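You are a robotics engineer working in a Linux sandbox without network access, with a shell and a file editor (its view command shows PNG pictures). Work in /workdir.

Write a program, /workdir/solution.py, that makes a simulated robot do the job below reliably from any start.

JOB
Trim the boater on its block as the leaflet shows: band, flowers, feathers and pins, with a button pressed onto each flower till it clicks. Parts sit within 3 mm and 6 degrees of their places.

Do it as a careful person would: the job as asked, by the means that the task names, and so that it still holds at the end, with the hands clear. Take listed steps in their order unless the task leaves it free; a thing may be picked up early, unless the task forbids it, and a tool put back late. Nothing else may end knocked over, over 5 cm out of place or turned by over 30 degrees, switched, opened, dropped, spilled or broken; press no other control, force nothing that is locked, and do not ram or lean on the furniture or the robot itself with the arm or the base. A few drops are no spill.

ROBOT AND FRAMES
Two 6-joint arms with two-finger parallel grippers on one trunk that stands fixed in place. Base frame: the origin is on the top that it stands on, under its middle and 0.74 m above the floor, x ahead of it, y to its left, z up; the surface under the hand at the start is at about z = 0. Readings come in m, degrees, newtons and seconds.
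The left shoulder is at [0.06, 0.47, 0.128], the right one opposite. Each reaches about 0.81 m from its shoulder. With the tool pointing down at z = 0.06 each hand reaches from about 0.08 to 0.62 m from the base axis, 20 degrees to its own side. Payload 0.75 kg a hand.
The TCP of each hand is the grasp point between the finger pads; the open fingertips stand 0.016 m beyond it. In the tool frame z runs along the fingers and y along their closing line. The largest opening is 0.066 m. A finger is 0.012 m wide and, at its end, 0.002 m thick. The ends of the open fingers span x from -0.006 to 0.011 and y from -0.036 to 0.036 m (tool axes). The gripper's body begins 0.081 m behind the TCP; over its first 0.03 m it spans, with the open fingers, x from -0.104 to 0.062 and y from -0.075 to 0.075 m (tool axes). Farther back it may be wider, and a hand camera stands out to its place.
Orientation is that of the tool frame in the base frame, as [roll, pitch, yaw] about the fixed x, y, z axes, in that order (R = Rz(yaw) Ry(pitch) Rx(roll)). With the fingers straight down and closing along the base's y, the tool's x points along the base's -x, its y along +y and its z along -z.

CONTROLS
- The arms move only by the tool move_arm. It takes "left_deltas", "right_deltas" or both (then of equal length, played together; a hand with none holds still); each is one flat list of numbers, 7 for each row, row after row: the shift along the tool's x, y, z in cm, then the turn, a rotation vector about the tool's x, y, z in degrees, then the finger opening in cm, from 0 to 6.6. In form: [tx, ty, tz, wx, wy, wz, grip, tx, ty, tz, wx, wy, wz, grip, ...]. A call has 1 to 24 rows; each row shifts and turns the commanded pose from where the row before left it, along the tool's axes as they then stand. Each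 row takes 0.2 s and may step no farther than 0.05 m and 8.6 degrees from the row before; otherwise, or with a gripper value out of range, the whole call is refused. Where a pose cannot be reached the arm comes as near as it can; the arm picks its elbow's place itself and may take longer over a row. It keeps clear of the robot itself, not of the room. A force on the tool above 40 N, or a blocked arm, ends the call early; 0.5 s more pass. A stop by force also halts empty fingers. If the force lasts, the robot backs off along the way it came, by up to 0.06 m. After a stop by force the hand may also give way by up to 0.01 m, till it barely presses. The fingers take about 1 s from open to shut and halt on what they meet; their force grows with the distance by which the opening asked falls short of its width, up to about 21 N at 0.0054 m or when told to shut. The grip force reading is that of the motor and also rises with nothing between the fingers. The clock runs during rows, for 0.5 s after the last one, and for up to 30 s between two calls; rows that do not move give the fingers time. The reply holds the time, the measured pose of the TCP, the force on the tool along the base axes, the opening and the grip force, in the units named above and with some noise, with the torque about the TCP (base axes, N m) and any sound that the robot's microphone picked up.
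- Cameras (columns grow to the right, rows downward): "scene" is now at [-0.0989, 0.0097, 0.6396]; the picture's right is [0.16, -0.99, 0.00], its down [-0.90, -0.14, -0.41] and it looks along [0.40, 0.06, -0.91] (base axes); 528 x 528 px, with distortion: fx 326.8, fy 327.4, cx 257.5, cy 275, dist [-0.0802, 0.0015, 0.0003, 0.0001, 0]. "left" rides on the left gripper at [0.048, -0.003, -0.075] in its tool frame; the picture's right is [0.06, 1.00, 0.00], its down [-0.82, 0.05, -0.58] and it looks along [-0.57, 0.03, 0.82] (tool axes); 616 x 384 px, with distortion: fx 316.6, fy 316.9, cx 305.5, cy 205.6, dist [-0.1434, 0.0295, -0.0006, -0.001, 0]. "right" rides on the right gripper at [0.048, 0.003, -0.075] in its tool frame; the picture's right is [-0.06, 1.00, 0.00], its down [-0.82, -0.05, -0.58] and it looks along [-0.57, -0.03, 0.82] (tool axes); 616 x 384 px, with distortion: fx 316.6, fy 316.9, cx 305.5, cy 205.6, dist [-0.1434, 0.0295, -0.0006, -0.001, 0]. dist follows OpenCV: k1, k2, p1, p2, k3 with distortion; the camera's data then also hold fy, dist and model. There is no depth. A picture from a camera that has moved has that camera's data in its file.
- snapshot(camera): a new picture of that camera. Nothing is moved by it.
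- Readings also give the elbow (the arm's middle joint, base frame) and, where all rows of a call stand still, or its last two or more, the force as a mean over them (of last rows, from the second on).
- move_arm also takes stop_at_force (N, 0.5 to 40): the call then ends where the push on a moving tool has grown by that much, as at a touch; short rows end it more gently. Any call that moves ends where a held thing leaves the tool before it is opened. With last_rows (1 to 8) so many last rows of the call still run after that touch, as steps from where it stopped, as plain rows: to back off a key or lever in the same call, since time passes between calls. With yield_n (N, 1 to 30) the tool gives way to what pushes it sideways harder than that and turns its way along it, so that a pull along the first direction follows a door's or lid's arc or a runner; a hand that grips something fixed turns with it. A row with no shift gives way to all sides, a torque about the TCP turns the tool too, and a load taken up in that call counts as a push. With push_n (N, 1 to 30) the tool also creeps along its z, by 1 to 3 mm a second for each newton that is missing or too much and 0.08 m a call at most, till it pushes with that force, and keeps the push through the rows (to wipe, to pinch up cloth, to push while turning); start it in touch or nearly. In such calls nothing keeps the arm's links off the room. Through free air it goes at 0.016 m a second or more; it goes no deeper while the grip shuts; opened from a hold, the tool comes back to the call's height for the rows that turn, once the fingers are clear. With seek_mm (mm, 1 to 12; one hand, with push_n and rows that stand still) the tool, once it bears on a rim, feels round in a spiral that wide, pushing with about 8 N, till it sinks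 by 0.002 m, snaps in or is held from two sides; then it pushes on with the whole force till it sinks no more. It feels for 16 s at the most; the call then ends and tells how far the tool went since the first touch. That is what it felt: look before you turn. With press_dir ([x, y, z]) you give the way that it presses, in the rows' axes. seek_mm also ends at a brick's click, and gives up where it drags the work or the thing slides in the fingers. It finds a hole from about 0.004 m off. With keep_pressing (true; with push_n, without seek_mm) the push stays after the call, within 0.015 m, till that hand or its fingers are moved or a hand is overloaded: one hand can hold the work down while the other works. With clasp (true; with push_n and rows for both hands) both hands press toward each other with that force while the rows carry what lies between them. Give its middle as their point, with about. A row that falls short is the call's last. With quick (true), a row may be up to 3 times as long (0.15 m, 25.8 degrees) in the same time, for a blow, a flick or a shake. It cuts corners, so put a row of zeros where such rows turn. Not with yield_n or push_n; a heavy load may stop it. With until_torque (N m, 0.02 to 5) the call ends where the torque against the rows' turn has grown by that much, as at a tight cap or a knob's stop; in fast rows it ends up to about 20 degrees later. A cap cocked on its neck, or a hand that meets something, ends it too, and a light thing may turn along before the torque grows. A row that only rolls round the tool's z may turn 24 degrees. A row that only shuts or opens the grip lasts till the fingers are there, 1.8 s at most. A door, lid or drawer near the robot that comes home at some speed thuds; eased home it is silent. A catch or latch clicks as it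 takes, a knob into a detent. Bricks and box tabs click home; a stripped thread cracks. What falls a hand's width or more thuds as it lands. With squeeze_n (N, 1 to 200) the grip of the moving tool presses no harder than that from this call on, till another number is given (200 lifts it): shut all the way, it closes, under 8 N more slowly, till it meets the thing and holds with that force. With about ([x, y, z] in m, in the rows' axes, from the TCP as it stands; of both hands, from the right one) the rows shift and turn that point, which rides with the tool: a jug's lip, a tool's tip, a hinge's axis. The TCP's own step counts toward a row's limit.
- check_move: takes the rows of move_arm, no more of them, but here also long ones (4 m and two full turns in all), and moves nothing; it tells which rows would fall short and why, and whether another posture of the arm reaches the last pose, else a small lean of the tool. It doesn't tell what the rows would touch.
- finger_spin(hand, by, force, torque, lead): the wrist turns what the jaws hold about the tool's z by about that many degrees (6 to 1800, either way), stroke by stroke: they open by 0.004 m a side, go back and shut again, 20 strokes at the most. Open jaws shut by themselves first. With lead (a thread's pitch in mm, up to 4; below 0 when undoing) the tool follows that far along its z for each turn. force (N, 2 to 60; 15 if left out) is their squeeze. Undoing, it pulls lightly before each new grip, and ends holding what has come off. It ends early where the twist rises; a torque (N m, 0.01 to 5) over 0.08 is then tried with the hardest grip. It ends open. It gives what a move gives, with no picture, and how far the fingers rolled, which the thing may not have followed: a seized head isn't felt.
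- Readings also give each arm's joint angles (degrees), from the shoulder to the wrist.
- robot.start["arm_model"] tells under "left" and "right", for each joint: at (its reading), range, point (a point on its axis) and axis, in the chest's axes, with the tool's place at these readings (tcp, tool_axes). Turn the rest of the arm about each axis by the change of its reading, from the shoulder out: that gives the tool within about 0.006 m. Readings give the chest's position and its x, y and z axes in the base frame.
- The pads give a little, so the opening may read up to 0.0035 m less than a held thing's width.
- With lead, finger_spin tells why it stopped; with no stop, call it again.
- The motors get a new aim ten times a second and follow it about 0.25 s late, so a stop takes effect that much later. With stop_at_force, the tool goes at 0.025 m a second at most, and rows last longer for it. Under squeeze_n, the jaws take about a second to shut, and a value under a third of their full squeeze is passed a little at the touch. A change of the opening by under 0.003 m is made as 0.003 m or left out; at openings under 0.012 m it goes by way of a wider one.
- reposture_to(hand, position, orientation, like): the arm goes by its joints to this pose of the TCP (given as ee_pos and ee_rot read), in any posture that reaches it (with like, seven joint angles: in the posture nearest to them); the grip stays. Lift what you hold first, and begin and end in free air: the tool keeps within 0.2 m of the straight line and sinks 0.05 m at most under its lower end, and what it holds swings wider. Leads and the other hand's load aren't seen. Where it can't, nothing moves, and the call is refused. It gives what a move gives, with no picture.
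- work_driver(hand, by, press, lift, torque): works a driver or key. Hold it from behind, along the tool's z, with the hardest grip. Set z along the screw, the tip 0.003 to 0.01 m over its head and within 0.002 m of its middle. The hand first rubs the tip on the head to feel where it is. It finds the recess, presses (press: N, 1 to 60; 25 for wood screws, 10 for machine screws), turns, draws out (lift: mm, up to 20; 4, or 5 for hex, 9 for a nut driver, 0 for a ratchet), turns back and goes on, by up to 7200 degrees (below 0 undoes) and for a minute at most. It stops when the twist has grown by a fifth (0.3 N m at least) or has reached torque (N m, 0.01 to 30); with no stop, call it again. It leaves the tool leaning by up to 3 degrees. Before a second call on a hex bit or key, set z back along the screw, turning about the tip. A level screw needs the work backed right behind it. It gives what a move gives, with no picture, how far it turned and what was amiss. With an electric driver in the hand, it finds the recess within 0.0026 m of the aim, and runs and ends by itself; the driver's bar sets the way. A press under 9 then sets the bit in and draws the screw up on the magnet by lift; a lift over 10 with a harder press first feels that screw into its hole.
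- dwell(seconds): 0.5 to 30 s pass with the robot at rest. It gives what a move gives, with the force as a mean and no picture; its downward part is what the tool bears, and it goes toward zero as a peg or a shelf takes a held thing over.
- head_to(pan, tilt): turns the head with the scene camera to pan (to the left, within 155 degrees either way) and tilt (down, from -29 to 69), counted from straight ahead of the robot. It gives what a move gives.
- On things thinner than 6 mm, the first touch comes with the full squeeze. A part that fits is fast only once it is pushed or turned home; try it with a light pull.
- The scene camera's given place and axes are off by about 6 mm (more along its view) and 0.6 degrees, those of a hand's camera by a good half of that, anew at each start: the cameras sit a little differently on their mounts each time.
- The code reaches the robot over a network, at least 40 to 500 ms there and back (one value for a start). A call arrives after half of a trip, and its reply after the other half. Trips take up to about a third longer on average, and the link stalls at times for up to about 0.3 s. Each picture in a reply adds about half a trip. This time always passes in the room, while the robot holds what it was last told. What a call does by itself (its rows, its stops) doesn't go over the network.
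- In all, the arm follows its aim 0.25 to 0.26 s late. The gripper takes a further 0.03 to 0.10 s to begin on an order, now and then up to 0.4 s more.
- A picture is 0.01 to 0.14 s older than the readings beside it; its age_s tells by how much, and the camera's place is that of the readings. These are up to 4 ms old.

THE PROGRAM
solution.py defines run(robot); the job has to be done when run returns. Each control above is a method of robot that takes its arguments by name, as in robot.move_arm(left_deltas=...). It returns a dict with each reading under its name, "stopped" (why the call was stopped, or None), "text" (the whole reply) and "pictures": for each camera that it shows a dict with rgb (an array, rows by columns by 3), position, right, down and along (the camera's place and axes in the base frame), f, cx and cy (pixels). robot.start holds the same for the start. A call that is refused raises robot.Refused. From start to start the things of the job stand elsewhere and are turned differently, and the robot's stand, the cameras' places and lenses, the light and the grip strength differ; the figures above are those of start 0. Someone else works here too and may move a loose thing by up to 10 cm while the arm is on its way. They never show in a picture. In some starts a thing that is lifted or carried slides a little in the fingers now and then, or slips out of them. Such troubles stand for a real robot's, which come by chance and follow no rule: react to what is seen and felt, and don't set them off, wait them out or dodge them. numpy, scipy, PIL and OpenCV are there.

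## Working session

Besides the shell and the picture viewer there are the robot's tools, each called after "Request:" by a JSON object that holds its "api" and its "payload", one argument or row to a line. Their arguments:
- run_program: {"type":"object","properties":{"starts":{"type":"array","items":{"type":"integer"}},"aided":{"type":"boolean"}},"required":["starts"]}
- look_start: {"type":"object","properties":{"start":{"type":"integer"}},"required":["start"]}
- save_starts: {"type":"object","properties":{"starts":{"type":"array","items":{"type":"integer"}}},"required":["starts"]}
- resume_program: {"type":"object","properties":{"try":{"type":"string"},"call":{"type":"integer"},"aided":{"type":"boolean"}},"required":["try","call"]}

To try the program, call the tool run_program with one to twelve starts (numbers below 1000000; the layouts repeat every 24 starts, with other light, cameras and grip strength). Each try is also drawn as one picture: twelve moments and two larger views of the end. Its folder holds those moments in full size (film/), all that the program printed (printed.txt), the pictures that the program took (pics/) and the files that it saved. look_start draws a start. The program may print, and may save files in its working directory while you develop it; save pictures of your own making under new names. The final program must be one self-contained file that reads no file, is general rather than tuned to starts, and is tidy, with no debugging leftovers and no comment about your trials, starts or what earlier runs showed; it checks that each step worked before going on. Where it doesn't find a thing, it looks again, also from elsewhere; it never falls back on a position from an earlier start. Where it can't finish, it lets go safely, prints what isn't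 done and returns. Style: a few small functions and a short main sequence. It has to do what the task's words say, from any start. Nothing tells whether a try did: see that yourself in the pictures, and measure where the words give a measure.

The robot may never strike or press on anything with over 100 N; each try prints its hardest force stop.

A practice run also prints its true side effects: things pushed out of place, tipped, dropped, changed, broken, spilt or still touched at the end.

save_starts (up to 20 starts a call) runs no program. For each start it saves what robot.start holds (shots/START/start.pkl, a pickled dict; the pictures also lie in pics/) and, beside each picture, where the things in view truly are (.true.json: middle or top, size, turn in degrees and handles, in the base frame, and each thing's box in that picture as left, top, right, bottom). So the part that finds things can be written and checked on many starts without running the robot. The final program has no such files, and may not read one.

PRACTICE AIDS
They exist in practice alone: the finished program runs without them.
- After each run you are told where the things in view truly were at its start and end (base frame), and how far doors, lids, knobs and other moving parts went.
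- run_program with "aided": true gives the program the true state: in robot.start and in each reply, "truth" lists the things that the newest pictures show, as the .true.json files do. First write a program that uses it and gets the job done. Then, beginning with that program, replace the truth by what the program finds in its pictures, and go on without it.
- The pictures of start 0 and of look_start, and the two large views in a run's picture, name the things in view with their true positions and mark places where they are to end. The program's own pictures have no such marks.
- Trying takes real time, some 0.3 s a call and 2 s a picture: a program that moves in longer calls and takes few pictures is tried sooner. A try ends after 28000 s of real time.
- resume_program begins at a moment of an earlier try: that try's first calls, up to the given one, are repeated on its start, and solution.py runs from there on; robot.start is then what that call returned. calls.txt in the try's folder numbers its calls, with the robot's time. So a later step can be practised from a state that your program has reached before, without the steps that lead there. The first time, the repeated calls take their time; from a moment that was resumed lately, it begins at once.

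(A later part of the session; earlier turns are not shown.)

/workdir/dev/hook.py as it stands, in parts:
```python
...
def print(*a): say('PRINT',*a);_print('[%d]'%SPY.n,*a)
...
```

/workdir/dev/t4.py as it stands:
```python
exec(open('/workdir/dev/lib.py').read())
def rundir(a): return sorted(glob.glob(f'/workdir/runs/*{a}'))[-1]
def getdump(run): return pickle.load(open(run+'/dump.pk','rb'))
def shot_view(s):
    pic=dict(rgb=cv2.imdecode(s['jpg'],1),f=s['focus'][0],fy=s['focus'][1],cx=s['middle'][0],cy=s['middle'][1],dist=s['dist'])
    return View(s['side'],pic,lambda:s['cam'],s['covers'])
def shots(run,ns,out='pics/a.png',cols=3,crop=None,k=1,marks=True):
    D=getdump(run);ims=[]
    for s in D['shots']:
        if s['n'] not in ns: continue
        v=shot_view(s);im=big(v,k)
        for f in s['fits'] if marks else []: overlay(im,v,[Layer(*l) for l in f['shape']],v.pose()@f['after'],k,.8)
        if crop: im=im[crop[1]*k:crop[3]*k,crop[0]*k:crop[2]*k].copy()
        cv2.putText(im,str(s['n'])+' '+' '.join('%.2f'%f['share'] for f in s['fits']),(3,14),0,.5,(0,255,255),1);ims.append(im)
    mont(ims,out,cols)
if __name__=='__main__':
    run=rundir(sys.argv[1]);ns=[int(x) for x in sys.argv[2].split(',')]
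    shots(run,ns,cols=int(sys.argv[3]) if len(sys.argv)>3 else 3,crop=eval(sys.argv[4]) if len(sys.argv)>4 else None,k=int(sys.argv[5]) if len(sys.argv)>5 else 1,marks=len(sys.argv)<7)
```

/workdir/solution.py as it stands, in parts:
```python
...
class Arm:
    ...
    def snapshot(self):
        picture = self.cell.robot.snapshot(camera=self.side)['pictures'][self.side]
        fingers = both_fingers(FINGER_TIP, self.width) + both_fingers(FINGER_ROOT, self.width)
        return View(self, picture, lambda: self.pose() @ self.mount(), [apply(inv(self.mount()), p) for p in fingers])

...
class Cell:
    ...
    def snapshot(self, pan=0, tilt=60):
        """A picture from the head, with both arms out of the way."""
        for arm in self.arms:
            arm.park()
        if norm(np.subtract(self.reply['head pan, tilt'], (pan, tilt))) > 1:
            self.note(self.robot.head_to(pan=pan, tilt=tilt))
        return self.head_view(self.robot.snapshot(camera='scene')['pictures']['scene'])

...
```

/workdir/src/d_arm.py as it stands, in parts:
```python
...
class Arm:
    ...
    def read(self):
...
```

```bash
cd /workdir && cat > /tmp/q.py <<'E'
exec(open('/workdir/dev/t4.py').read().split("if __name__")[0])
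D=getdump('runs/040_start221')
for n,name,kw,o in D['log']:
    if (186<=n<=202 or 250<=n<=262 or 512<=n<=529) and o.get('truth') and name!='snapshot':
        s='left' if 'left_deltas' in kw else 'right'
        f=[t for t in o['truth'] if 'red felt' in t['name']]
        print(n,o['time'],s[0],o[s+'_gripper_width'],o[s+'_wrist_force'],np.multiply(o[s+'_ee_pos'],1e3),[(t['name'][:5],np.round(np.multiply(t['centre'],1e3)).tolist(),t['yaw'],t['tilt']) for t in o['truth'] if 'boater' in t['name'] or 'red felt' in t['name'] or 'button' in t['name'] and t['centre'][2]>.02])
E
python3 /tmp/q.py | sed 's/\.0\([],)]\)/\1/g' | cut -c1-230; python3 dev/t4.py 040_start221 191,195,202,511,515,522 3 "(150,0,470,240)" 2 n
```

```text
187 373.6 r 0.0398 [2.3, 6.7, 5.1] [226.   69.4  68.2] [('red f', [232, 61, 49], -150, 1), ('plain', [292, -30, 55], -90, 0)]
188 375.0 r 0.0398 [1, 3.1, 3.3] [225.7  68.2  63.5] [('red f', [232, 60, 45], -150, 3), ('plain', [292, -30, 55], -91, 0)]
189 376.4 r 0.0398 [1.1, 6.5, 3.4] [225.6  67.   59.1] [('red f', [232, 58, 40], -150, 2), ('plain', [292, -30, 55], -90, 0)]
190 377.5 r 0.0398 [-0.2, -2.3, 2.5] [225.6  67.   58.7] [('red f', [232, 58, 40], -150, 2), ('plain', [292, -30, 55], -90, 0)]
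192 380.0 r 0.0517 [-2.4, -8.7, 0.2] [225.8  66.5  56.7] [('red f', [226, 57, 31], -152, 0), ('plain', [292, -30, 55], -91, 0)]
193 381.2 r 0.0517 [-0.3, -0.3, -5.1] [225.8  66.1  62.6] [('red f', [225, 56, 31], -152, 0), ('plain', [292, -30, 55], -91, 0)]
194 383.0 r 0.0517 [0, 0.2, -5.2] [226.6  66.4 106.1] [('red f', [221, 54, 31], -152, 0), ('plain', [292, -30, 55], -91, 0)]
196 386.9 r 0.0517 [-4.5, -14.9, -4.4] [229.3  69.1 149.6] [('red f', [206, 47, 31], -146, 0), ('plain', [293, -30, 55], -91, 0)]
197 392.2 r 0.0517 [4.8, 0.8, 4.2] [ 284.5 -455.1  296.4] [('red f', [206, 47, 31], -146, 0)]
198 394.9 r 0.0517 [4.3, 0.4, 4.5] [ 205.9 -498.4  264.8] [('red f', [206, 47, 31], -146, 0)]
199 396.7 r 0.0517 [-1.2, -0.4, -0.8] [ 208.1 -499.1  262.3] [('red f', [206, 47, 31], -146, 0)]
200 402.8 l 0.066 [0.4, 6.3, 1.1] [175.2 101.1 100.1] [('red f', [206, 47, 31], -146, 0), ('plain', [293, -30, 55], -91, 0)]
201 403.9 l 0.066 [-0.2, 5.5, 1.2] [175.1 100.2 100.3] [('red f', [206, 47, 31], -146, 0), ('plain', [293, -30, 55], -91, 0)]
250 537.1 l 0.0425 [-0.4, -0.9, 3.1] [237.2  76.2  63.8] [('red f', [234, 60, 55], -151, 1), ('plain', [293, -30, 55], -91, 0)]
252 539.1 l 0.0425 [0.1, -0.7, 3.5] [238.7  76.5  58.6] [('red f', [235, 60, 50], -151, 1), ('plain', [293, -30, 55], -91, 0)]
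253 540.5 l 0.0425 [-0.3, -1.2, 4.4] [238.4  76.9  53.3] [('red f', [234, 60, 44], -150, 5), ('plain', [293, -30, 55], -91, 0)]
254 541.9 l 0.0425 [-0.5, -0.7, 3.3] [238.1  76.6  50. ] [('red f', [234, 60, 41], -151, 5), ('plain', [293, -30, 55], -91, 0)]
255 543.1 l 0.0425 [-1.1, -0.8, 3.3] [237.9  76.   48.4] [('red f', [233, 60, 39], -151, 5), ('plain', [292, -30, 55], -91, 0)]
257 545.5 l 0.0544 [-0.3, -1.7, 2.2] [237.5  76.4  47.7] [('red f', [233, 60, 31], -151, 0), ('plain', [292, -30, 55], -91, 0)]
258 546.6 l 0.0544 [2.2, -6.3, -3.8] [233.6  78.6  55.7] [('red f', [233, 60, 31], -151, 0), ('plain', [292, -30, 55], -91, 0)]
259 548.4 l 0.0544 [0.5, -0.3, -4.9] [211.1  90.9  95.5] [('red f', [233, 60, 31], -151, 0), ('plain', [292, -30, 55], -91, 0)]
261 555.6 l 0.0544 [3.6, -0.7, 2.9] [204.1 475.9 257.9] [('red f', [233, 60, 31], -151, 0)]
262 556.6 l 0.0544 [3.6, -0.3, 2.4] [204.  475.9 257.8] [('red f', [233, 60, 31], -151, 0)]
512 1053.3 r 0.0 [-2.9, -6.9, -1.5] [231.   70.2  76.4] [('red f', [235, 60, 31], -152, 0), ('gilt ', [234, 60, 45], 13, 0), ('plain', [293, -30, 55], -91, 0)]
513 1054.5 r 0.0 [-5.5, -16.2, 3] [231.2  70.   73.1] [('red f', [235, 60, 31], -152, 0), ('gilt ', [234, 61, 45], 13, 0), ('plain', [293, -30, 55], -91, 0)]
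514 1055.7 r 0.0 [-1, 1.3, 11.2] [231.   70.2  73. ] [('red f', [235, 60, 31], -152, 0), ('gilt ', [234, 61, 45], 13, 0), ('plain', [293, -30, 55], -91, 0)]
515 1056.9 r 0.0 [-1.8, -3.2, 11.8] [231.5  70.   73. ] [('red f', [229, 58, 31], -154, 0), ('gilt ', [234, 61, 45], 13, 0), ('plain', [292, -30, 55], -92, 0)]
516 1058.0 r 0.0 [2.6, 10.3, 17.2] [231.5  69.5  73. ] [('red f', [227, 57, 31], -153, 0), ('gilt ', [234, 60, 45], 13, 0), ('plain', [292, -30, 55], -92, 0)]
517 1059.2 r 0.0 [-5, -12.6, 21.8] [231.3  69.6  72.9] [('red f', [225, 56, 31], -154, 0), ('gilt ', [234, 60, 45], 13, 0), ('plain', [292, -30, 55], -92, 0)]
518 1060.5 r 0.0 [-1.3, -0.2, 27.9] [231.8  69.7  72.5] [('red f', [222, 54, 31], -154, 0), ('gilt ', [235, 60, 44], 13, 3), ('plain', [292, -30, 55], -92, 0)]
519 1061.8 r 0.0 [-0.3, 1.9, 0.3] [234.   70.1  72.2] [('red f', [221, 50, 31], -143, 1), ('gilt ', [235, 61, 44], 13, 0), ('plain', [292, -30, 55], -92, 0)]
520 1065.8 r 0.0 [-2.8, -10.9, -3.4] [232.4  69.5 160.8] [('red f', [221, 50, 31], -143, 1), ('gilt ', [235, 60, 44], 13, 0), ('plain', [292, -30, 55], -92, 0)]
521 1071.2 r 0.0 [5.5, 0.3, 4.4] [ 288.3 -458.5  299.5] [('red f', [221, 50, 31], -143, 1), ('gilt ', [235, 60, 44], 13, 0)]
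522 1073.8 r 0.0 [3.3, 0.4, 5.6] [ 204.2 -503.2  260.4] [('red f', [221, 50, 31], -143, 1), ('gilt ', [235, 60, 44], 13, 0)]
523 1079.8 l 0.0656 [-0.4, 5.9, 0.4] [178.1  99.4  99.5] [('red f', [221, 50, 31], -143, 1), ('gilt ', [235, 60, 44], 13, 0), ('plain', [292, -30, 55], -92, 0)]
524 1081.0 l 0.0656 [-0.2, 5.3, 1.4] [178.1  99.   99.6] [('red f', [221, 50, 31], -143, 1), ('gilt ', [235, 60, 44], 13, 0), ('plain', [292, -30, 55], -92, 0)]
526 1086.6 l 0.0656 [-3.1, 9.6, -2.3] [200.9  42.5 118.2] [('red f', [221, 50, 31], -143, 1), ('gilt ', [235, 60, 44], 13, 0), ('plain', [292, -30, 55], -92, 0)]
528 1094.0 l 0.0656 [4.1, -8.5, 0.1] [226.7 110.7 120.4] [('red f', [221, 50, 31], -143, 1), ('gilt ', [235, 60, 44], 13, 0), ('plain', [292, -30, 55], -92, 0)]
```

View /workdir/pics/a.png

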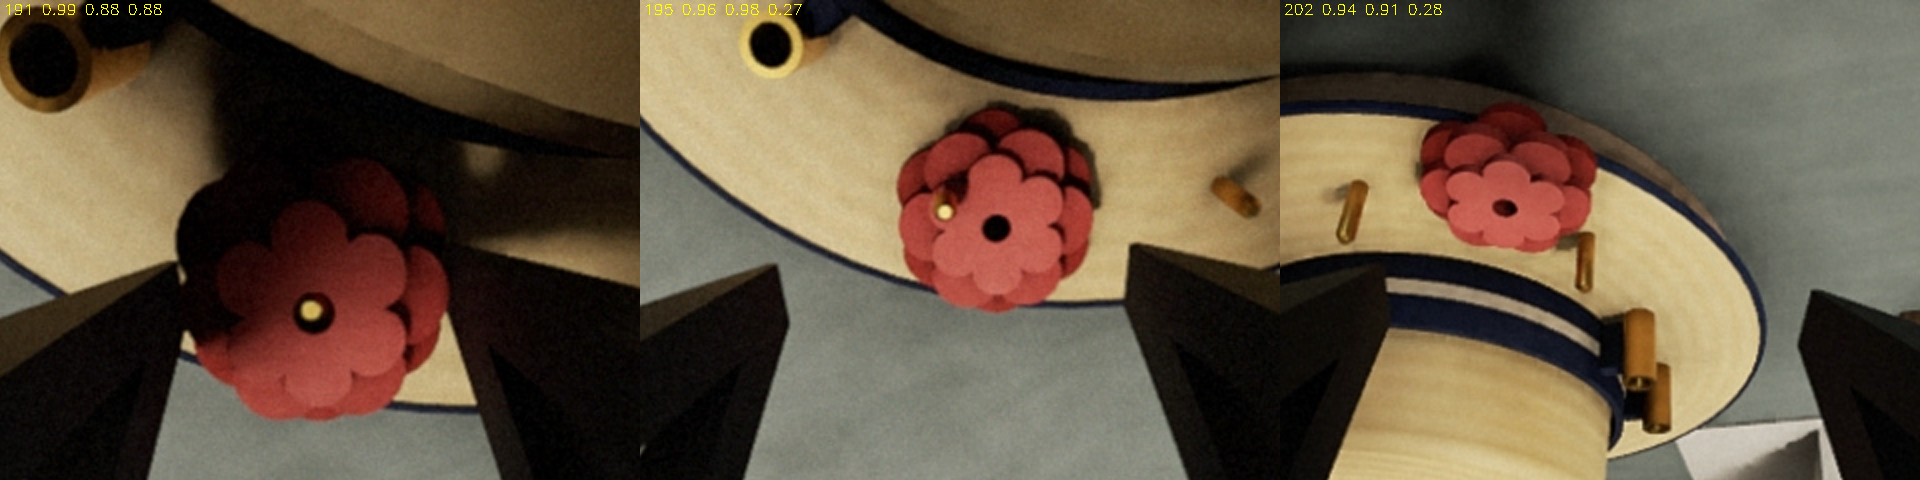

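```bash
cd /workdir && cat > dev/j1.py <<'E'
import numpy as np
STYLE='slow'
def run(robot):
    r=robot.start;s=min(('left','right'),key=lambda s:r[s+'_ee_pos'][2]);key=s+'_deltas'
    def show(o):
        T=o.get('truth') or []
        print(np.round(np.multiply(o[s+'_ee_pos'],1e3),1)[2],o[s+'_wrist_force'],o.get('heard') or '',(o['stopped'] or '')[:12],*['%s %d,%d,%d y%d'%(t['name'][:1],*np.round(np.multiply(t['centre'],1e3)),t['yaw']) for t in T if 'red felt' in t['name']]);return o.get('heard') or o['stopped']
    robot.snapshot(camera=s)
    if STYLE=='slow':
        for k in range(12):
            if show(robot.move_arm(**{key:[0,0,.06,0,0,0,0]*4})): break
    if STYLE=='push':
        for f in (20,30):
            if show(robot.move_arm(**{key:[0,0,0,0,0,0,0]*12},push_n=f)): break
    if STYLE=='quick':
        for k in range(4):
            if show(robot.move_arm(**{key:[0,0,1.2 if not k else .3,0,0,0,0]+[0]*7})): break
    show(robot.move_arm(**{key:[0,0,-1,0,0,0,0]*4}))
E
cp dev/j1.py solution.py
```

```text
(no output)
```

Request:
{"api": "resume_program", "payload": {
  "try": "040_start221",
  "call": 512,
  "aided": true
}}

```text
start 221: the program ran to its end; ended at 1071 s after 14 calls; force stops 0; side effects: none; picture: runs/041_start221/film.png
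truly, at the start (base frame, m): navy hat band middle [0.146, 0.231, 0.013], turned 163.0 degrees; green feather middle [0.365, 0.338, 0.07], turned -92.0 degrees; pearl hat pin middle [0.361, 0.238, 0.038], turned -92.0 degrees; purple feather middle [0.364, 0.288, 0.07], turned -92.0 degrees; pearl hat pin middle [0.359, 0.188, 0.038], turned -92.0 degrees; red felt flower middle [0.076, -0.186, 0.006], turned 145.0 degrees; yellow felt flower middle [0.27, -0.364, 0.006], turned 85.0 degrees; pink felt flower middle [0.316, -0.256, 0.006], turned 61.0 degrees; blue felt flower middle [0.122, -0.349, 0.006], turned 109.0 degrees; gilt press button middle [0.197, -0.212, 0.007], turned -17.0 degrees; gilt press button middle [0.394, -0.231, 0.007], turned -145.0 degrees; gilt press button middle [0.242, -0.205, 0.007], turned 99.0 degrees; gilt press button middle [0.151, -0.205, 0.007], turned -12.0 degrees; plain boater middle [0.292, -0.03, 0.055], turned -90.0 degrees; leaflet middle [0.543, -0.256, 0.133], turned -93.0 degrees; feather holder middle [0.361, 0.263, 0.014], turned -92.0 degrees
truly, at the end (base frame, m): navy hat band middle [0.292, -0.033, 0.038], turned -92.0 degrees; green feather middle [0.365, 0.338, 0.07], turned -92.0 degrees; pearl hat pin middle [0.361, 0.238, 0.038], turned -92.0 degrees; purple feather middle [0.364, 0.288, 0.07], turned -92.0 degrees; pearl hat pin middle [0.359, 0.188, 0.038], turned -92.0 degrees; red felt flower middle [0.235, 0.061, 0.031], turned 55.0 degrees; yellow felt flower middle [0.198, 0.008, 0.031], turned 27.0 degrees; pink felt flower middle [0.196, -0.06, 0.031], turned 144.0 degrees; blue felt flower middle [0.229, -0.117, 0.031], turned -90.0 degrees; gilt press button middle [0.234, 0.061,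 0.045], turned -47.0 degrees; gilt press button middle [0.394, -0.231, 0.007], turned -145.0 degrees; gilt press button middle [0.242, -0.205, 0.007], turned 99.0 degrees; gilt press button middle [0.151, -0.205, 0.007], turned -12.0 degrees; plain boater middle [0.293, -0.03, 0.055], turned -92.0 degrees; feather holder middle [0.361, 0.263, 0.014], turned -92.0 degrees; leaflet middle [0.526, 0.26, 0.133], turned 90.0 degrees
76.5 [-1.1, -2.7, -1.1]   r 235,60,31 y-152
76.6 [2.2, 9.4, 1.7]   r 235,60,31 y-152
74.3 [1.5, 4.5, 1.5]   r 235,60,31 y-152
73.7 [2.4, 9.6, 7.7]   r 235,60,31 y-152
73.6 [3.0, 9.4, 10.1]   r 235,60,31 y-152
73.3 [1.6, 4.9, 8.1]   r 234,61,31 y55
73.3 [-4.7, -13.5, 5.6]   r 234,61,31 y55
73.3 [-0.2, 3.0, 14.3]   r 234,61,31 y55
73.3 [-2.3, -9.0, 12.2]   r 234,61,31 y55
73.3 [-1.0, 2.1, 17.6]   r 234,61,31 y55
73.5 [-0.5, 0.0, 19.5]   r 235,61,31 y55
73.5 [-5.4, -13.7, 17.6]   r 235,61,31 y55
88.2 [-3.4, -11.0, -2.5]   r 235,61,31 y55
```

```bash
cd /workdir && cat dev/mk.sh && wc -l src/*.py && cat src/h_work.py
```

```text
#!/bin/bash
# development build; "final" leaves the hooks out
cd /workdir
python3 - "$@" <<'P'
import glob,sys
text='\n\n\n'.join(open(f).read().strip('\n') for f in sorted(glob.glob('src/[a-z]_*.py')))+'\n'
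for extra in sys.argv[1:]:
    if extra!='final': text+='\n'+open(extra).read()
if 'final' not in sys.argv: text+=open('dev/hook.py').read()
open('solution.py','w').write(text)
P
  109 src/a_geom.py
  219 src/b_vision.py
  148 src/c_shapes.py
  340 src/d_arm.py
  195 src/e_survey.py
  156 src/f_parts.py
  130 src/f_strays.py
  143 src/g_plan.py
  496 src/h_work.py
 1936 total
# ---------------------------------------------------------------- looking

IN_HAND = np.array([1.5, 0.5, 1.5, 2, 4, 2])      # spread of a part's pose about the pads
SLIDE = np.array([5, 0.5, 5, 2, 10, 2])           # what it may slide on the way
NUDGE = (0.7, 0.7, 0.1, 0.1, 0.1, 1)              # what a touch may move the hat and its band
SIGHT = PADS @ turn('y', -28)                     # its z is the camera's line of sight to the pads


def survey(cell, view):
    """Search a view for whatever is not located. The head's view renews what lies on the table."""
    search, hat, holder = Survey(cell, view), cell['hat'], cell['holder']
    loose = [t for t in cell.things.values() if isinstance(t, Part) and t.kind.search and not t.carrier]
    if view.camera is None:
        for thing in [part for part in loose if not part.known] + [holder]:
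            thing.forget()
        if not hat.located() or cell.see(view, hat) < 0.5:
            hat.forget()
    for thing, find in ((hat, search.hat), (holder, search.holder)):
        if not thing.located():
            find(thing)
    if hat.located():
        for easel in [t for t in cell.things.values() if t.shape is EASEL and cell.room is None]:
            search.easel(easel)
        for part in loose:
            if not part.located():
                part.kind.search(search, part)
        if view.camera is None:
            cell.room = search.room()


def all_views(cell):
    """Views of the table: from the head, then from the hands, round the hat and farther out."""
    for pan in (0, 35, -35, 0):
        yield cell.snapshot(pan)
    for radius, tilt in ((130, 30), (280, 0)) if cell['hat'].located() else ():
        for angle in (180, 240, 290, 340, 120, 70, 20):
            point = place(cell['hat'].pose() @ turn('z', angle) @ shift(radius))
            try:
                yield view_from(cell.arms, point, 260, angle + 180, tilt)
            except Trouble:
                continue


def find(thing):
    for view in all_views(thing.cell):
        survey(thing.cell, view)
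        if isinstance(thing, Part) and thing.lost is not None:
            trace(view, thing)
        if thing.located():
            return
    raise Trouble(f'the {thing.name} is not to be seen')


def calibrate(arm):
    """Learn an arm's errors from its camera's views of the hat and of its own fingertips, which are
    surest to be found when they are close together."""
    cell, hat, side = arm.cell, arm.cell['hat'], SIDE[arm.side]
    for yaw, tilt, distance, opening in ((-50, 15, 300, 26), (10, 10, 270, 50), (-100, 30, 250, 66)):
        view = view_from([arm], place(hat.pose()) + (0, 0, 35), distance, yaw * side, tilt, opening)
        covers, view.covers = view.covers, []
        fit(cell.belief, view, finger_shape(arm.width), arm.pose, 0.6)
        view.covers = covers
        cell.see(view, hat, 0.6)


def see_hat(view, part):
    """Find the hat by its brim and bare pegs, then by the other parts on it, the plainest first."""
    cell, hat = part.cell, part.cell['hat']
    hat.shape = hat_shape(peg for colour, peg in PEGS.items() if cell[f'{colour} flower'].carrier is not hat)
    marks = [t for t in cell.things.values() if t.carrier is hat and t is not part and t.kind.period]
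    marks.sort(key=lambda t: (t is cell['band'], norm(view.project([place(t.pose())]) - view.size * (0.5, 0.3))))
    return max(cell.see(view, thing, 0.55) for thing in [hat] + marks)


def take_bearings(arm, part):
    """A picture, in which the hat and the other parts on it are found; say how well they showed."""
    view = arm.snapshot()
    return view, see_hat(view, part)


def glance(arm, part, least=0.45):
    """Refine the belief with a picture of a part; say if it showed."""
    return arm.cell.see(take_bearings(arm, part)[0], part, least) >= least


def check_hold(arm, part):
    """See how a part sits in the fingers, as it may have slid; say if the hat showed too."""
    if not holds(arm, part.grip):
        raise Trouble(f'the {part.name} has slipped')
    if part.grip.lean or part.kind.tip and not part.grip.sets:
        return False
    belief, (view, bearings) = part.belief, take_bearings(arm, part)
    view.pose = lambda: arm.pose() @ SIGHT @ from_step(belief['illusion']) @ inv(SIGHT) @ arm.mount()

    def refit(sigma, keep, least):
        belief.fade('illusion', (0, 0, part.kind.illusion, 5 * part.slim, 5 * part.slim, 0))
        before = belief.mean.copy(), belief.cov.copy()
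        belief.fade(part.name, part.spread(sigma), keep)
        share = arm.cell.see(view, part, least)
        if share < least:
            belief.mean, belief.cov = before
        return share

    share = refit(IN_HAND, 0.7, 0.7)
    clearly = max(0.6, share + 0.15)
    if share < 0.7 and not (part.grip.sets and refit(SLIDE, 0, clearly) >= clearly):
        refit(IN_HAND, 0.7, 0.45)
    return bearings > 0.4


def check_colour(view, flower):
    """Sunlight bleaches the pale flowers, so from the head one may have been taken for another."""
    search, top = Survey(flower.cell, view), apply(flower.pose(), FLOWER_FACE)
    shares = {flower.cell[f'{colour} flower']: search.share(search.like(colour, 0), top) for colour in PEGS}
    other = max(shares, key=shares.get)
    if shares[other] > 2 * shares[flower] + 0.1 and not other.carrier:
        other.put(flower.pose(), standing(3, 3))
        other.known = True
        raise Gone(flower)


def first_look(arm, part):
    """Make sure of a part, and of what stands close by it, before reaching for it."""
    cell, view = arm.cell, arm.snapshot()
    see_hat(view, part)
    if part.carrier is cell['holder']:
        cell.see(view, part.carrier, 0.55)
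    if not part.stands():
        share = cell.see(view, part)
    else:
        yaws = {360: (-12, -6, 0, 6, 12), 60: (0, 20, 40), 0: (0,)}[part.kind.period]
        share = cell.match(view, part, part.pose() @ turn('z', yaws), standing(5, 20 / len(yaws)))
    if share < 0.5:
        raise Gone(part)
    if part.kind is KINDS['flower'] and part.stands():
        check_colour(view, part)
    for other in cell.things.values():
        if isinstance(other, Part) and other is not part and other.located() and not other.carrier:
            if norm(place(other.pose() - part.pose())) < 90:
                cell.see(view, other, 0.6)


def at_rest(view, part, least):
    """Find a part near where it was let go; say if it showed. A feather may lean to its curved side,
    and a flower may have spun."""
    T, seat, shares = part.spot if part.carrier is part.seat else part.local(), part.carrier, []
    guesses = (T @ turn('x', (0, -4.3)) if part.kind is KINDS['feather'] else
               T @ turn('z', range(-24, 30, 12)) if part.kind is KINDS['flower'] else [T])
    for guess in guesses:
        part.rest(guess, seat)
        shares.append(part.cell.see(view, part, 2))
    part.rest(guesses[np.argmax(shares)], seat)
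    return part.cell.see(view, part, least) >= least


def views_of(part, arms):
    """Close views of a part, from one side after another."""
    cell, middle = part.cell, apply(part.pose(), part.cloud).mean(0) if not part.carrier else place(part.pose())
    inward = np.degrees(np.arctan2(*(place(cell['hat'].pose()) - middle)[1::-1]))
    (yaw, distance), eyes = (-40, 270) if part is cell['band'] else (inward / 4, 190), []
    nudged(cell)
    for aside in (0, 50, -50):
        view = view_from(arms, middle, distance, yaw + aside, 30, shunned=eyes)
        eyes.append(place(view.pose()))
        see_hat(view, part)
        yield view


def examine(part):
    """Find out from three sides how a part lies that has gone astray."""
    views, arms, T = [part.cell.snapshot()] if part.shape is BAND else [], list(part.cell.arms), part.pose()
    for view in views_of(part, arms):
        view.pose, arms[:] = view.pose().copy, [view.camera]
        views.append(view)
    part.forget()
    share, found = identify(views, part, T)
    part.put(found, part.spread(np.array([2, 2, 2, 3, 3, 3])))
    if share < 0.55:
        part.put(T, SLIDE)
        raise Gone(part)
    if part.stands():
        part.put(shift(*found[:2, 3]) @ turn('z', heading(found)), standing(2, 3))
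    part.seen = True


def inspect(part):
    """Make sure of a part on the hat or in the holder."""
    cell = part.cell
    for view in views_of(part, cell.arms):
        if part.carrier is cell['holder']:
            cell.match(view, part.carrier, part.carrier.pose() @ turn('z', (0, -4, 4)), standing(5, 3))
        part.seen = at_rest(view, part, 0.6)
        if part.seen:
            return
    raise Gone(part)


class Gone(Trouble):
    """A part is not where it was believed to be."""

    def __init__(self, part):
        super().__init__(f'the {part.name} is not where it was')
        holder = part.cell['holder']
        part.cell.doubts.append(part.mark(part.pose()))
        if part.carrier is part.seat or part.troubles > 1:
            part.stray()
        (holder if part.carrier is holder and part.troubles < 3 else part).forget()


# ---------------------------------------------------------------- handling

def holds(arm, grip):
    return 0.45 * grip.width < arm.width + 1 < grip.width + 5


def back_off(arm, way=STANDOFF):
    arm.line(arm.pose() @ shift(0, 0, -10), 4, rest=0, push=0)
    arm.line(arm.pose() @ shift(0, 0, 10 - way), 15)


def close_on(arm, part, grip, tool, pose=None):
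    """From the standoff, bring the fingers round a part, or round another pose of it, and shut them."""
    def target(back=0):
        return (pose or part.pose)() @ tool @ shift(0, 0, -back)

    arm.line(target(24), 12)
    if not glance(arm, part, 0.35) and not pose:
        back_off(arm)
        raise Gone(part)
    there = arm.descend(target(), within=0.8, along=target()[:3, 2]) < 4
    if there:
        arm.grip(0, squeeze_n=grip.squeeze)
    if not (there and holds(arm, grip)):
        arm.grip(grip.opening)
        back_off(arm)
        raise Trouble(f'the fingers missed the {part.name}')
    held = inv(arm.pose()) @ target() @ inv(grip.tool)
    held[1, 3] -= (held @ grip.tool @ PADS)[1, 3]
    part.grip, part.fumbled = grip, False
    part.put(held, part.spread(IN_HAND), arm, PADS)


def pick(part):
    rest, seen = onward(part, ways_to_set(part)), None
    for _ in range(3):
        _, arm, grip, tool = choose_grip(part, rest)
        standoff = part.pose() @ tool @ shift(0, 0, -STANDOFF)
        if arm is seen and norm(to_step(inv(arm.pose()) @ standoff)) < 25:
            break
        arm.other().park()
        arm.opening = grip.opening
        arm.travel(standoff)
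        first_look(arm, part)
        seen = arm
    arm.opening, seated = grip.opening, part.carrier
    close_on(arm, part, grip, tool)
    if seated:
        arm.line(shift(0, 0, part.kind.entry + 5) @ arm.pose(), 4, push=0)
        arm.line(shift(0, 0, 30) @ arm.pose())
    else:
        back_off(arm)
    check_hold(arm, part)


def lower(arm, part, goal, entry, drop):
    """Bring a held part to `drop` above goal(); it slips into something for the last `entry` millimetres.
    If it lands on the rim, it is lifted and tried a little aside."""
    def tool(height, aside=(0, 0)):
        T = shift(0, 0, height) @ goal() @ inv(part.local())
        sight = turn('z', heading(T @ SIGHT @ turn('y', -90)))
        return shift(*sight[:2, :2] @ aside) @ T

    def reach(height, within, stride=6, patience=20):
        tip = apply(part.local(), [(0, 0, part.kind.tip)])[0]
        left = arm.descend(tool(height, aside), tip, within, 2 if height > drop else 1.2, stride, patience=patience)
        if height < entry:
            nudged(part.cell)
        look(height)
        return left < 4

    def look(height):
        if not check_hold(arm, part) and height > entry > 0:
            find(part.cell['hat'])
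            raise Trouble('the hat was not where it was believed')

    arm.other().park()
    arm.travel(tool(entry + 35))
    nudged(part.cell)
    look(entry + 35)
    stages = [height for height in (22, 8) if drop + 3 < height < entry - 10] + [drop]
    for *aside, patience in part.kind.tries:
        reach(entry + 11, 2, 12)
        arrived = reach(entry + 4, 0.5) and all(reach(height, 1.2, 6, patience) for height in stages)
        off = place(part.pose() - goal())
        if not entry or arrived and off[2] < drop + 3.5 and (norm(off[:2]) < 4 or part.kind.tip):
            return
        arm.line(shift(0, 0, max(tool(entry + 18)[2, 3] - arm.pose()[2, 3], 5)) @ arm.pose(), 4, push=0)
        check_hold(arm, part)
    part.fumbled = not part.kind.tip
    raise Trouble(f'the {part.name} does not go home')


def nudged(cell):
    for name in ('hat', 'band'):
        cell.belief.loosen(name, NUDGE)


def let_go(arm, part, T, seat):
    """Ease the fingers off a part that should now come to the pose T on its seat, and check it."""
    if part.grip.squeeze > 4:
        arm.grip(0, squeeze_n=2)
    arm.grip(min(part.grip.opening, arm.width + 12))
    part.rest(T, seat)
    part.settings, part.seen = part.settings + (seat is part.seat), False
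    nudged(part.cell)
    back_off(arm, 60)
    part.seen = at_rest(take_bearings(arm, part)[0], part, 0.5)


def straighten(part):
    """Line up a part that is twisted or leans in its place. A pinch where it should be does that,
    but a flower is taken as it lies and turned on its peg."""
    flower = part.kind is KINDS['flower']
    start = part.pose if flower else part.goal
    ways = ways_to_hold(part, np.array([[start()], [part.goal()]]), 1, part.cell.arms, part.kind.rights)
    _, arm, grip, tool = cheapest(ways, f'straighten the {part.name}')
    arm.other().park()
    arm.opening = grip.opening
    arm.travel(start() @ tool @ shift(0, 0, -STANDOFF))
    glance(arm, part)
    close_on(arm, part, grip, tool, start)
    if flower:
        for _ in range(2):
            check_hold(arm, part)
            arm.line(part.goal() @ tool @ inv(part.local() @ grip.tool), 2, push=0)
    elif grip.sets:
        arm.line(shift(0, 0, 2) @ arm.pose(), 2, push=0)
        check_hold(arm, part)
        arm.descend(part.goal() @ inv(part.local()), place(part.local()), 0.5, 1.5)
    let_go(arm, part, part.spot, part.seat)


def hand_over(giver, part):
    giver.other().park()
    _, taker, grip, meeting = choose_meeting(giver, part)
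    giver.travel(meeting @ inv(part.local()))
    check_hold(giver, part)
    taker.opening = grip.opening
    taker.travel(part.pose() @ grip.tool @ shift(0, 0, -STANDOFF))
    if not glance(taker, part):
        part.belief.loosen(part.name, SLIDE)
        if not glance(taker, part):
            raise Trouble(f'the {taker.side} hand does not see the {part.name}')
    close_on(taker, part, grip, grip.tool)
    giver.grip(giver.width + 20)
    back_off(giver)


def set_down(arm, part):
    spot = choose_relay(arm, part)
    lower(arm, part, lambda: spot, 0, 1.5)
    let_go(arm, part, spot, None)
    part.seen &= not part.grip.lean


def deliver(part):
    """Put a held part in its place, or pass it on toward a better grip."""
    arm, settings = part.holder(), ways_to_set(part)
    way, least = next((way, least) for way, least in zip(settings, onward(part, settings))
                      if way.arm is arm and way.grip is part.grip)
    if way.cost <= min(least + 2, HOPELESS) and not part.fumbled:
        spot = part.spot @ way.tool @ inv(part.grip.tool)
        lower(arm, part, lambda: part.seat.pose() @ spot, part.kind.entry, part.kind.drop)
        let_go(arm, part, spot, part.seat)
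    elif part.kind.tip and not part.grip.lean:
        hand_over(arm, part)
    else:
        set_down(arm, part)


def press(button):
    """Bear down on a button with the shut fingertips, harder and harder, till it clicks."""
    cell, choices = button.cell, []
    tips = shift(3, 0, 16)
    tilts = np.repeat((0, 12, 24), 12)
    tools = np.array([hand_pose((0, 0, BUTTON_TOP), 30 * k, tilt) @ inv(tips) for k, tilt in enumerate(tilts)])
    for arm in cell.arms:
        poses = np.array([shift(0, 0, height) @ button.goal() @ tools for height in (0, 40)])
        costs = strain(arm, poses, 0, cell.bodies(*cell.arms, button)).max(0) + tilts / 8
        choices.append(Choice(costs.min(), arm, None, tools[costs.argmin()]))
    _, arm, _, tool = cheapest(choices, f'press the {button.name}')
    arm.other().park()
    arm.opening = 0
    arm.travel(shift(0, 0, 30) @ button.goal() @ tool)
    arm.grip(0, squeeze_n=200)
    glance(arm, button)
    arm.descend(shift(0, 0, 3) @ button.goal() @ tool, place(tips))
    start, clicks = arm.aim(button.goal() @ tool), cell.clicks
    for force in range(5, 46, 5):
        arm.follow([start], push=force)
        if cell.clicks > clicks:
            break
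    arm.line(shift(0, 0, 40) @ arm.pose(), 5, push=0)
    nudged(cell)
    if cell.clicks == clicks:
        raise Trouble(f'the {button.name} did not click')


# ---------------------------------------------------------------- the job

def recover(part):
    """After a trouble: note if a part was lost, trust it no more unseen, and get the hands clear."""
    arm = part.holder()
    if arm:
        arm.grip(0, squeeze_n=part.grip.squeeze)
    if arm and not holds(arm, part.grip):
        part.stray()
        if norm(place(part.pose() - part.goal())) < 70:
            part.rest(part.spot, part.seat)
        else:
            part.forget()
    elif part.located() and not part.carrier:
        if part.troubles > 1:
            part.cell.doubts += [place(part.pose())] * (part.lost is None)
            part.stray()
        part.forget()
    part.seen = False
    for arm in part.cell.arms:
        if arm.pose()[2, 3] < 150:
            arm.line(shift(0, 0, min(170 - arm.pose()[2, 3], 90)) @ arm.pose(), 6, push=0)


def next_step(part, clicked):
    """What brings a part nearer to being attached, or None if it is."""
    if not part.cell['hat'].located():
        return lambda part: find(part.cell['hat'])
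    if part.holder():
        return deliver
    if clicked:
        return None
    if not part.located():
        return find
    if not part.seen and (part.carrier or part.lost is not None):
        return inspect if part.carrier else examine
    if not part.sits():
        return straighten if part.kind.rights and part.sits(10, 45) else pick
    return press if part.base else None


def attach(part):
    """Bring a part to its place from wherever it is; say whether that worked."""
    clicks, failed, part.seen = part.cell.clicks, False, False
    for attempt in range(40):
        try:
            if failed:
                recover(part)
            if part.base and (failed or not attempt) and not part.holder() and not attach(part.base):
                break
            step, failed = next_step(part, part.base and part.cell.clicks > clicks), False
            if step is None:
                return True
            step(part)
        except (Trouble, part.cell.robot.Refused) as trouble:
            print(f'{trouble}; trying again')
            part.troubles, failed = part.troubles + 1, True
            if part.troubles > 7:
                break
    return False


def withdraw(arm):
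    """Leave what a hand still holds on the table, and get the hand clear."""
    with suppress(Trouble, arm.cell.robot.Refused):
        if arm.load():
            set_down(arm, arm.load())
    with suppress(Trouble, arm.cell.robot.Refused):
        arm.opening = arm.opening if arm.load() else 66
        arm.park()


def run(robot):
    cell = Cell(robot)
    parts = leaflet(cell)
    try:
        find(cell['hat'])
        for arm in cell.arms[::-1]:
            calibrate(arm)
        survey(cell, cell.snapshot())
        while parts and attach(parts[0]):
            parts.pop(0)
    except (Trouble, robot.Refused) as trouble:
        print(trouble)
    for arm in cell.arms:
        withdraw(arm)
    undone = [part.name for part in parts] or ['a button has popped off'] * (cell.clicks < len(PEGS))
    print('Not done: ' + ', '.join(dict.fromkeys(undone)) if undone else 'The boater is trimmed.')
```

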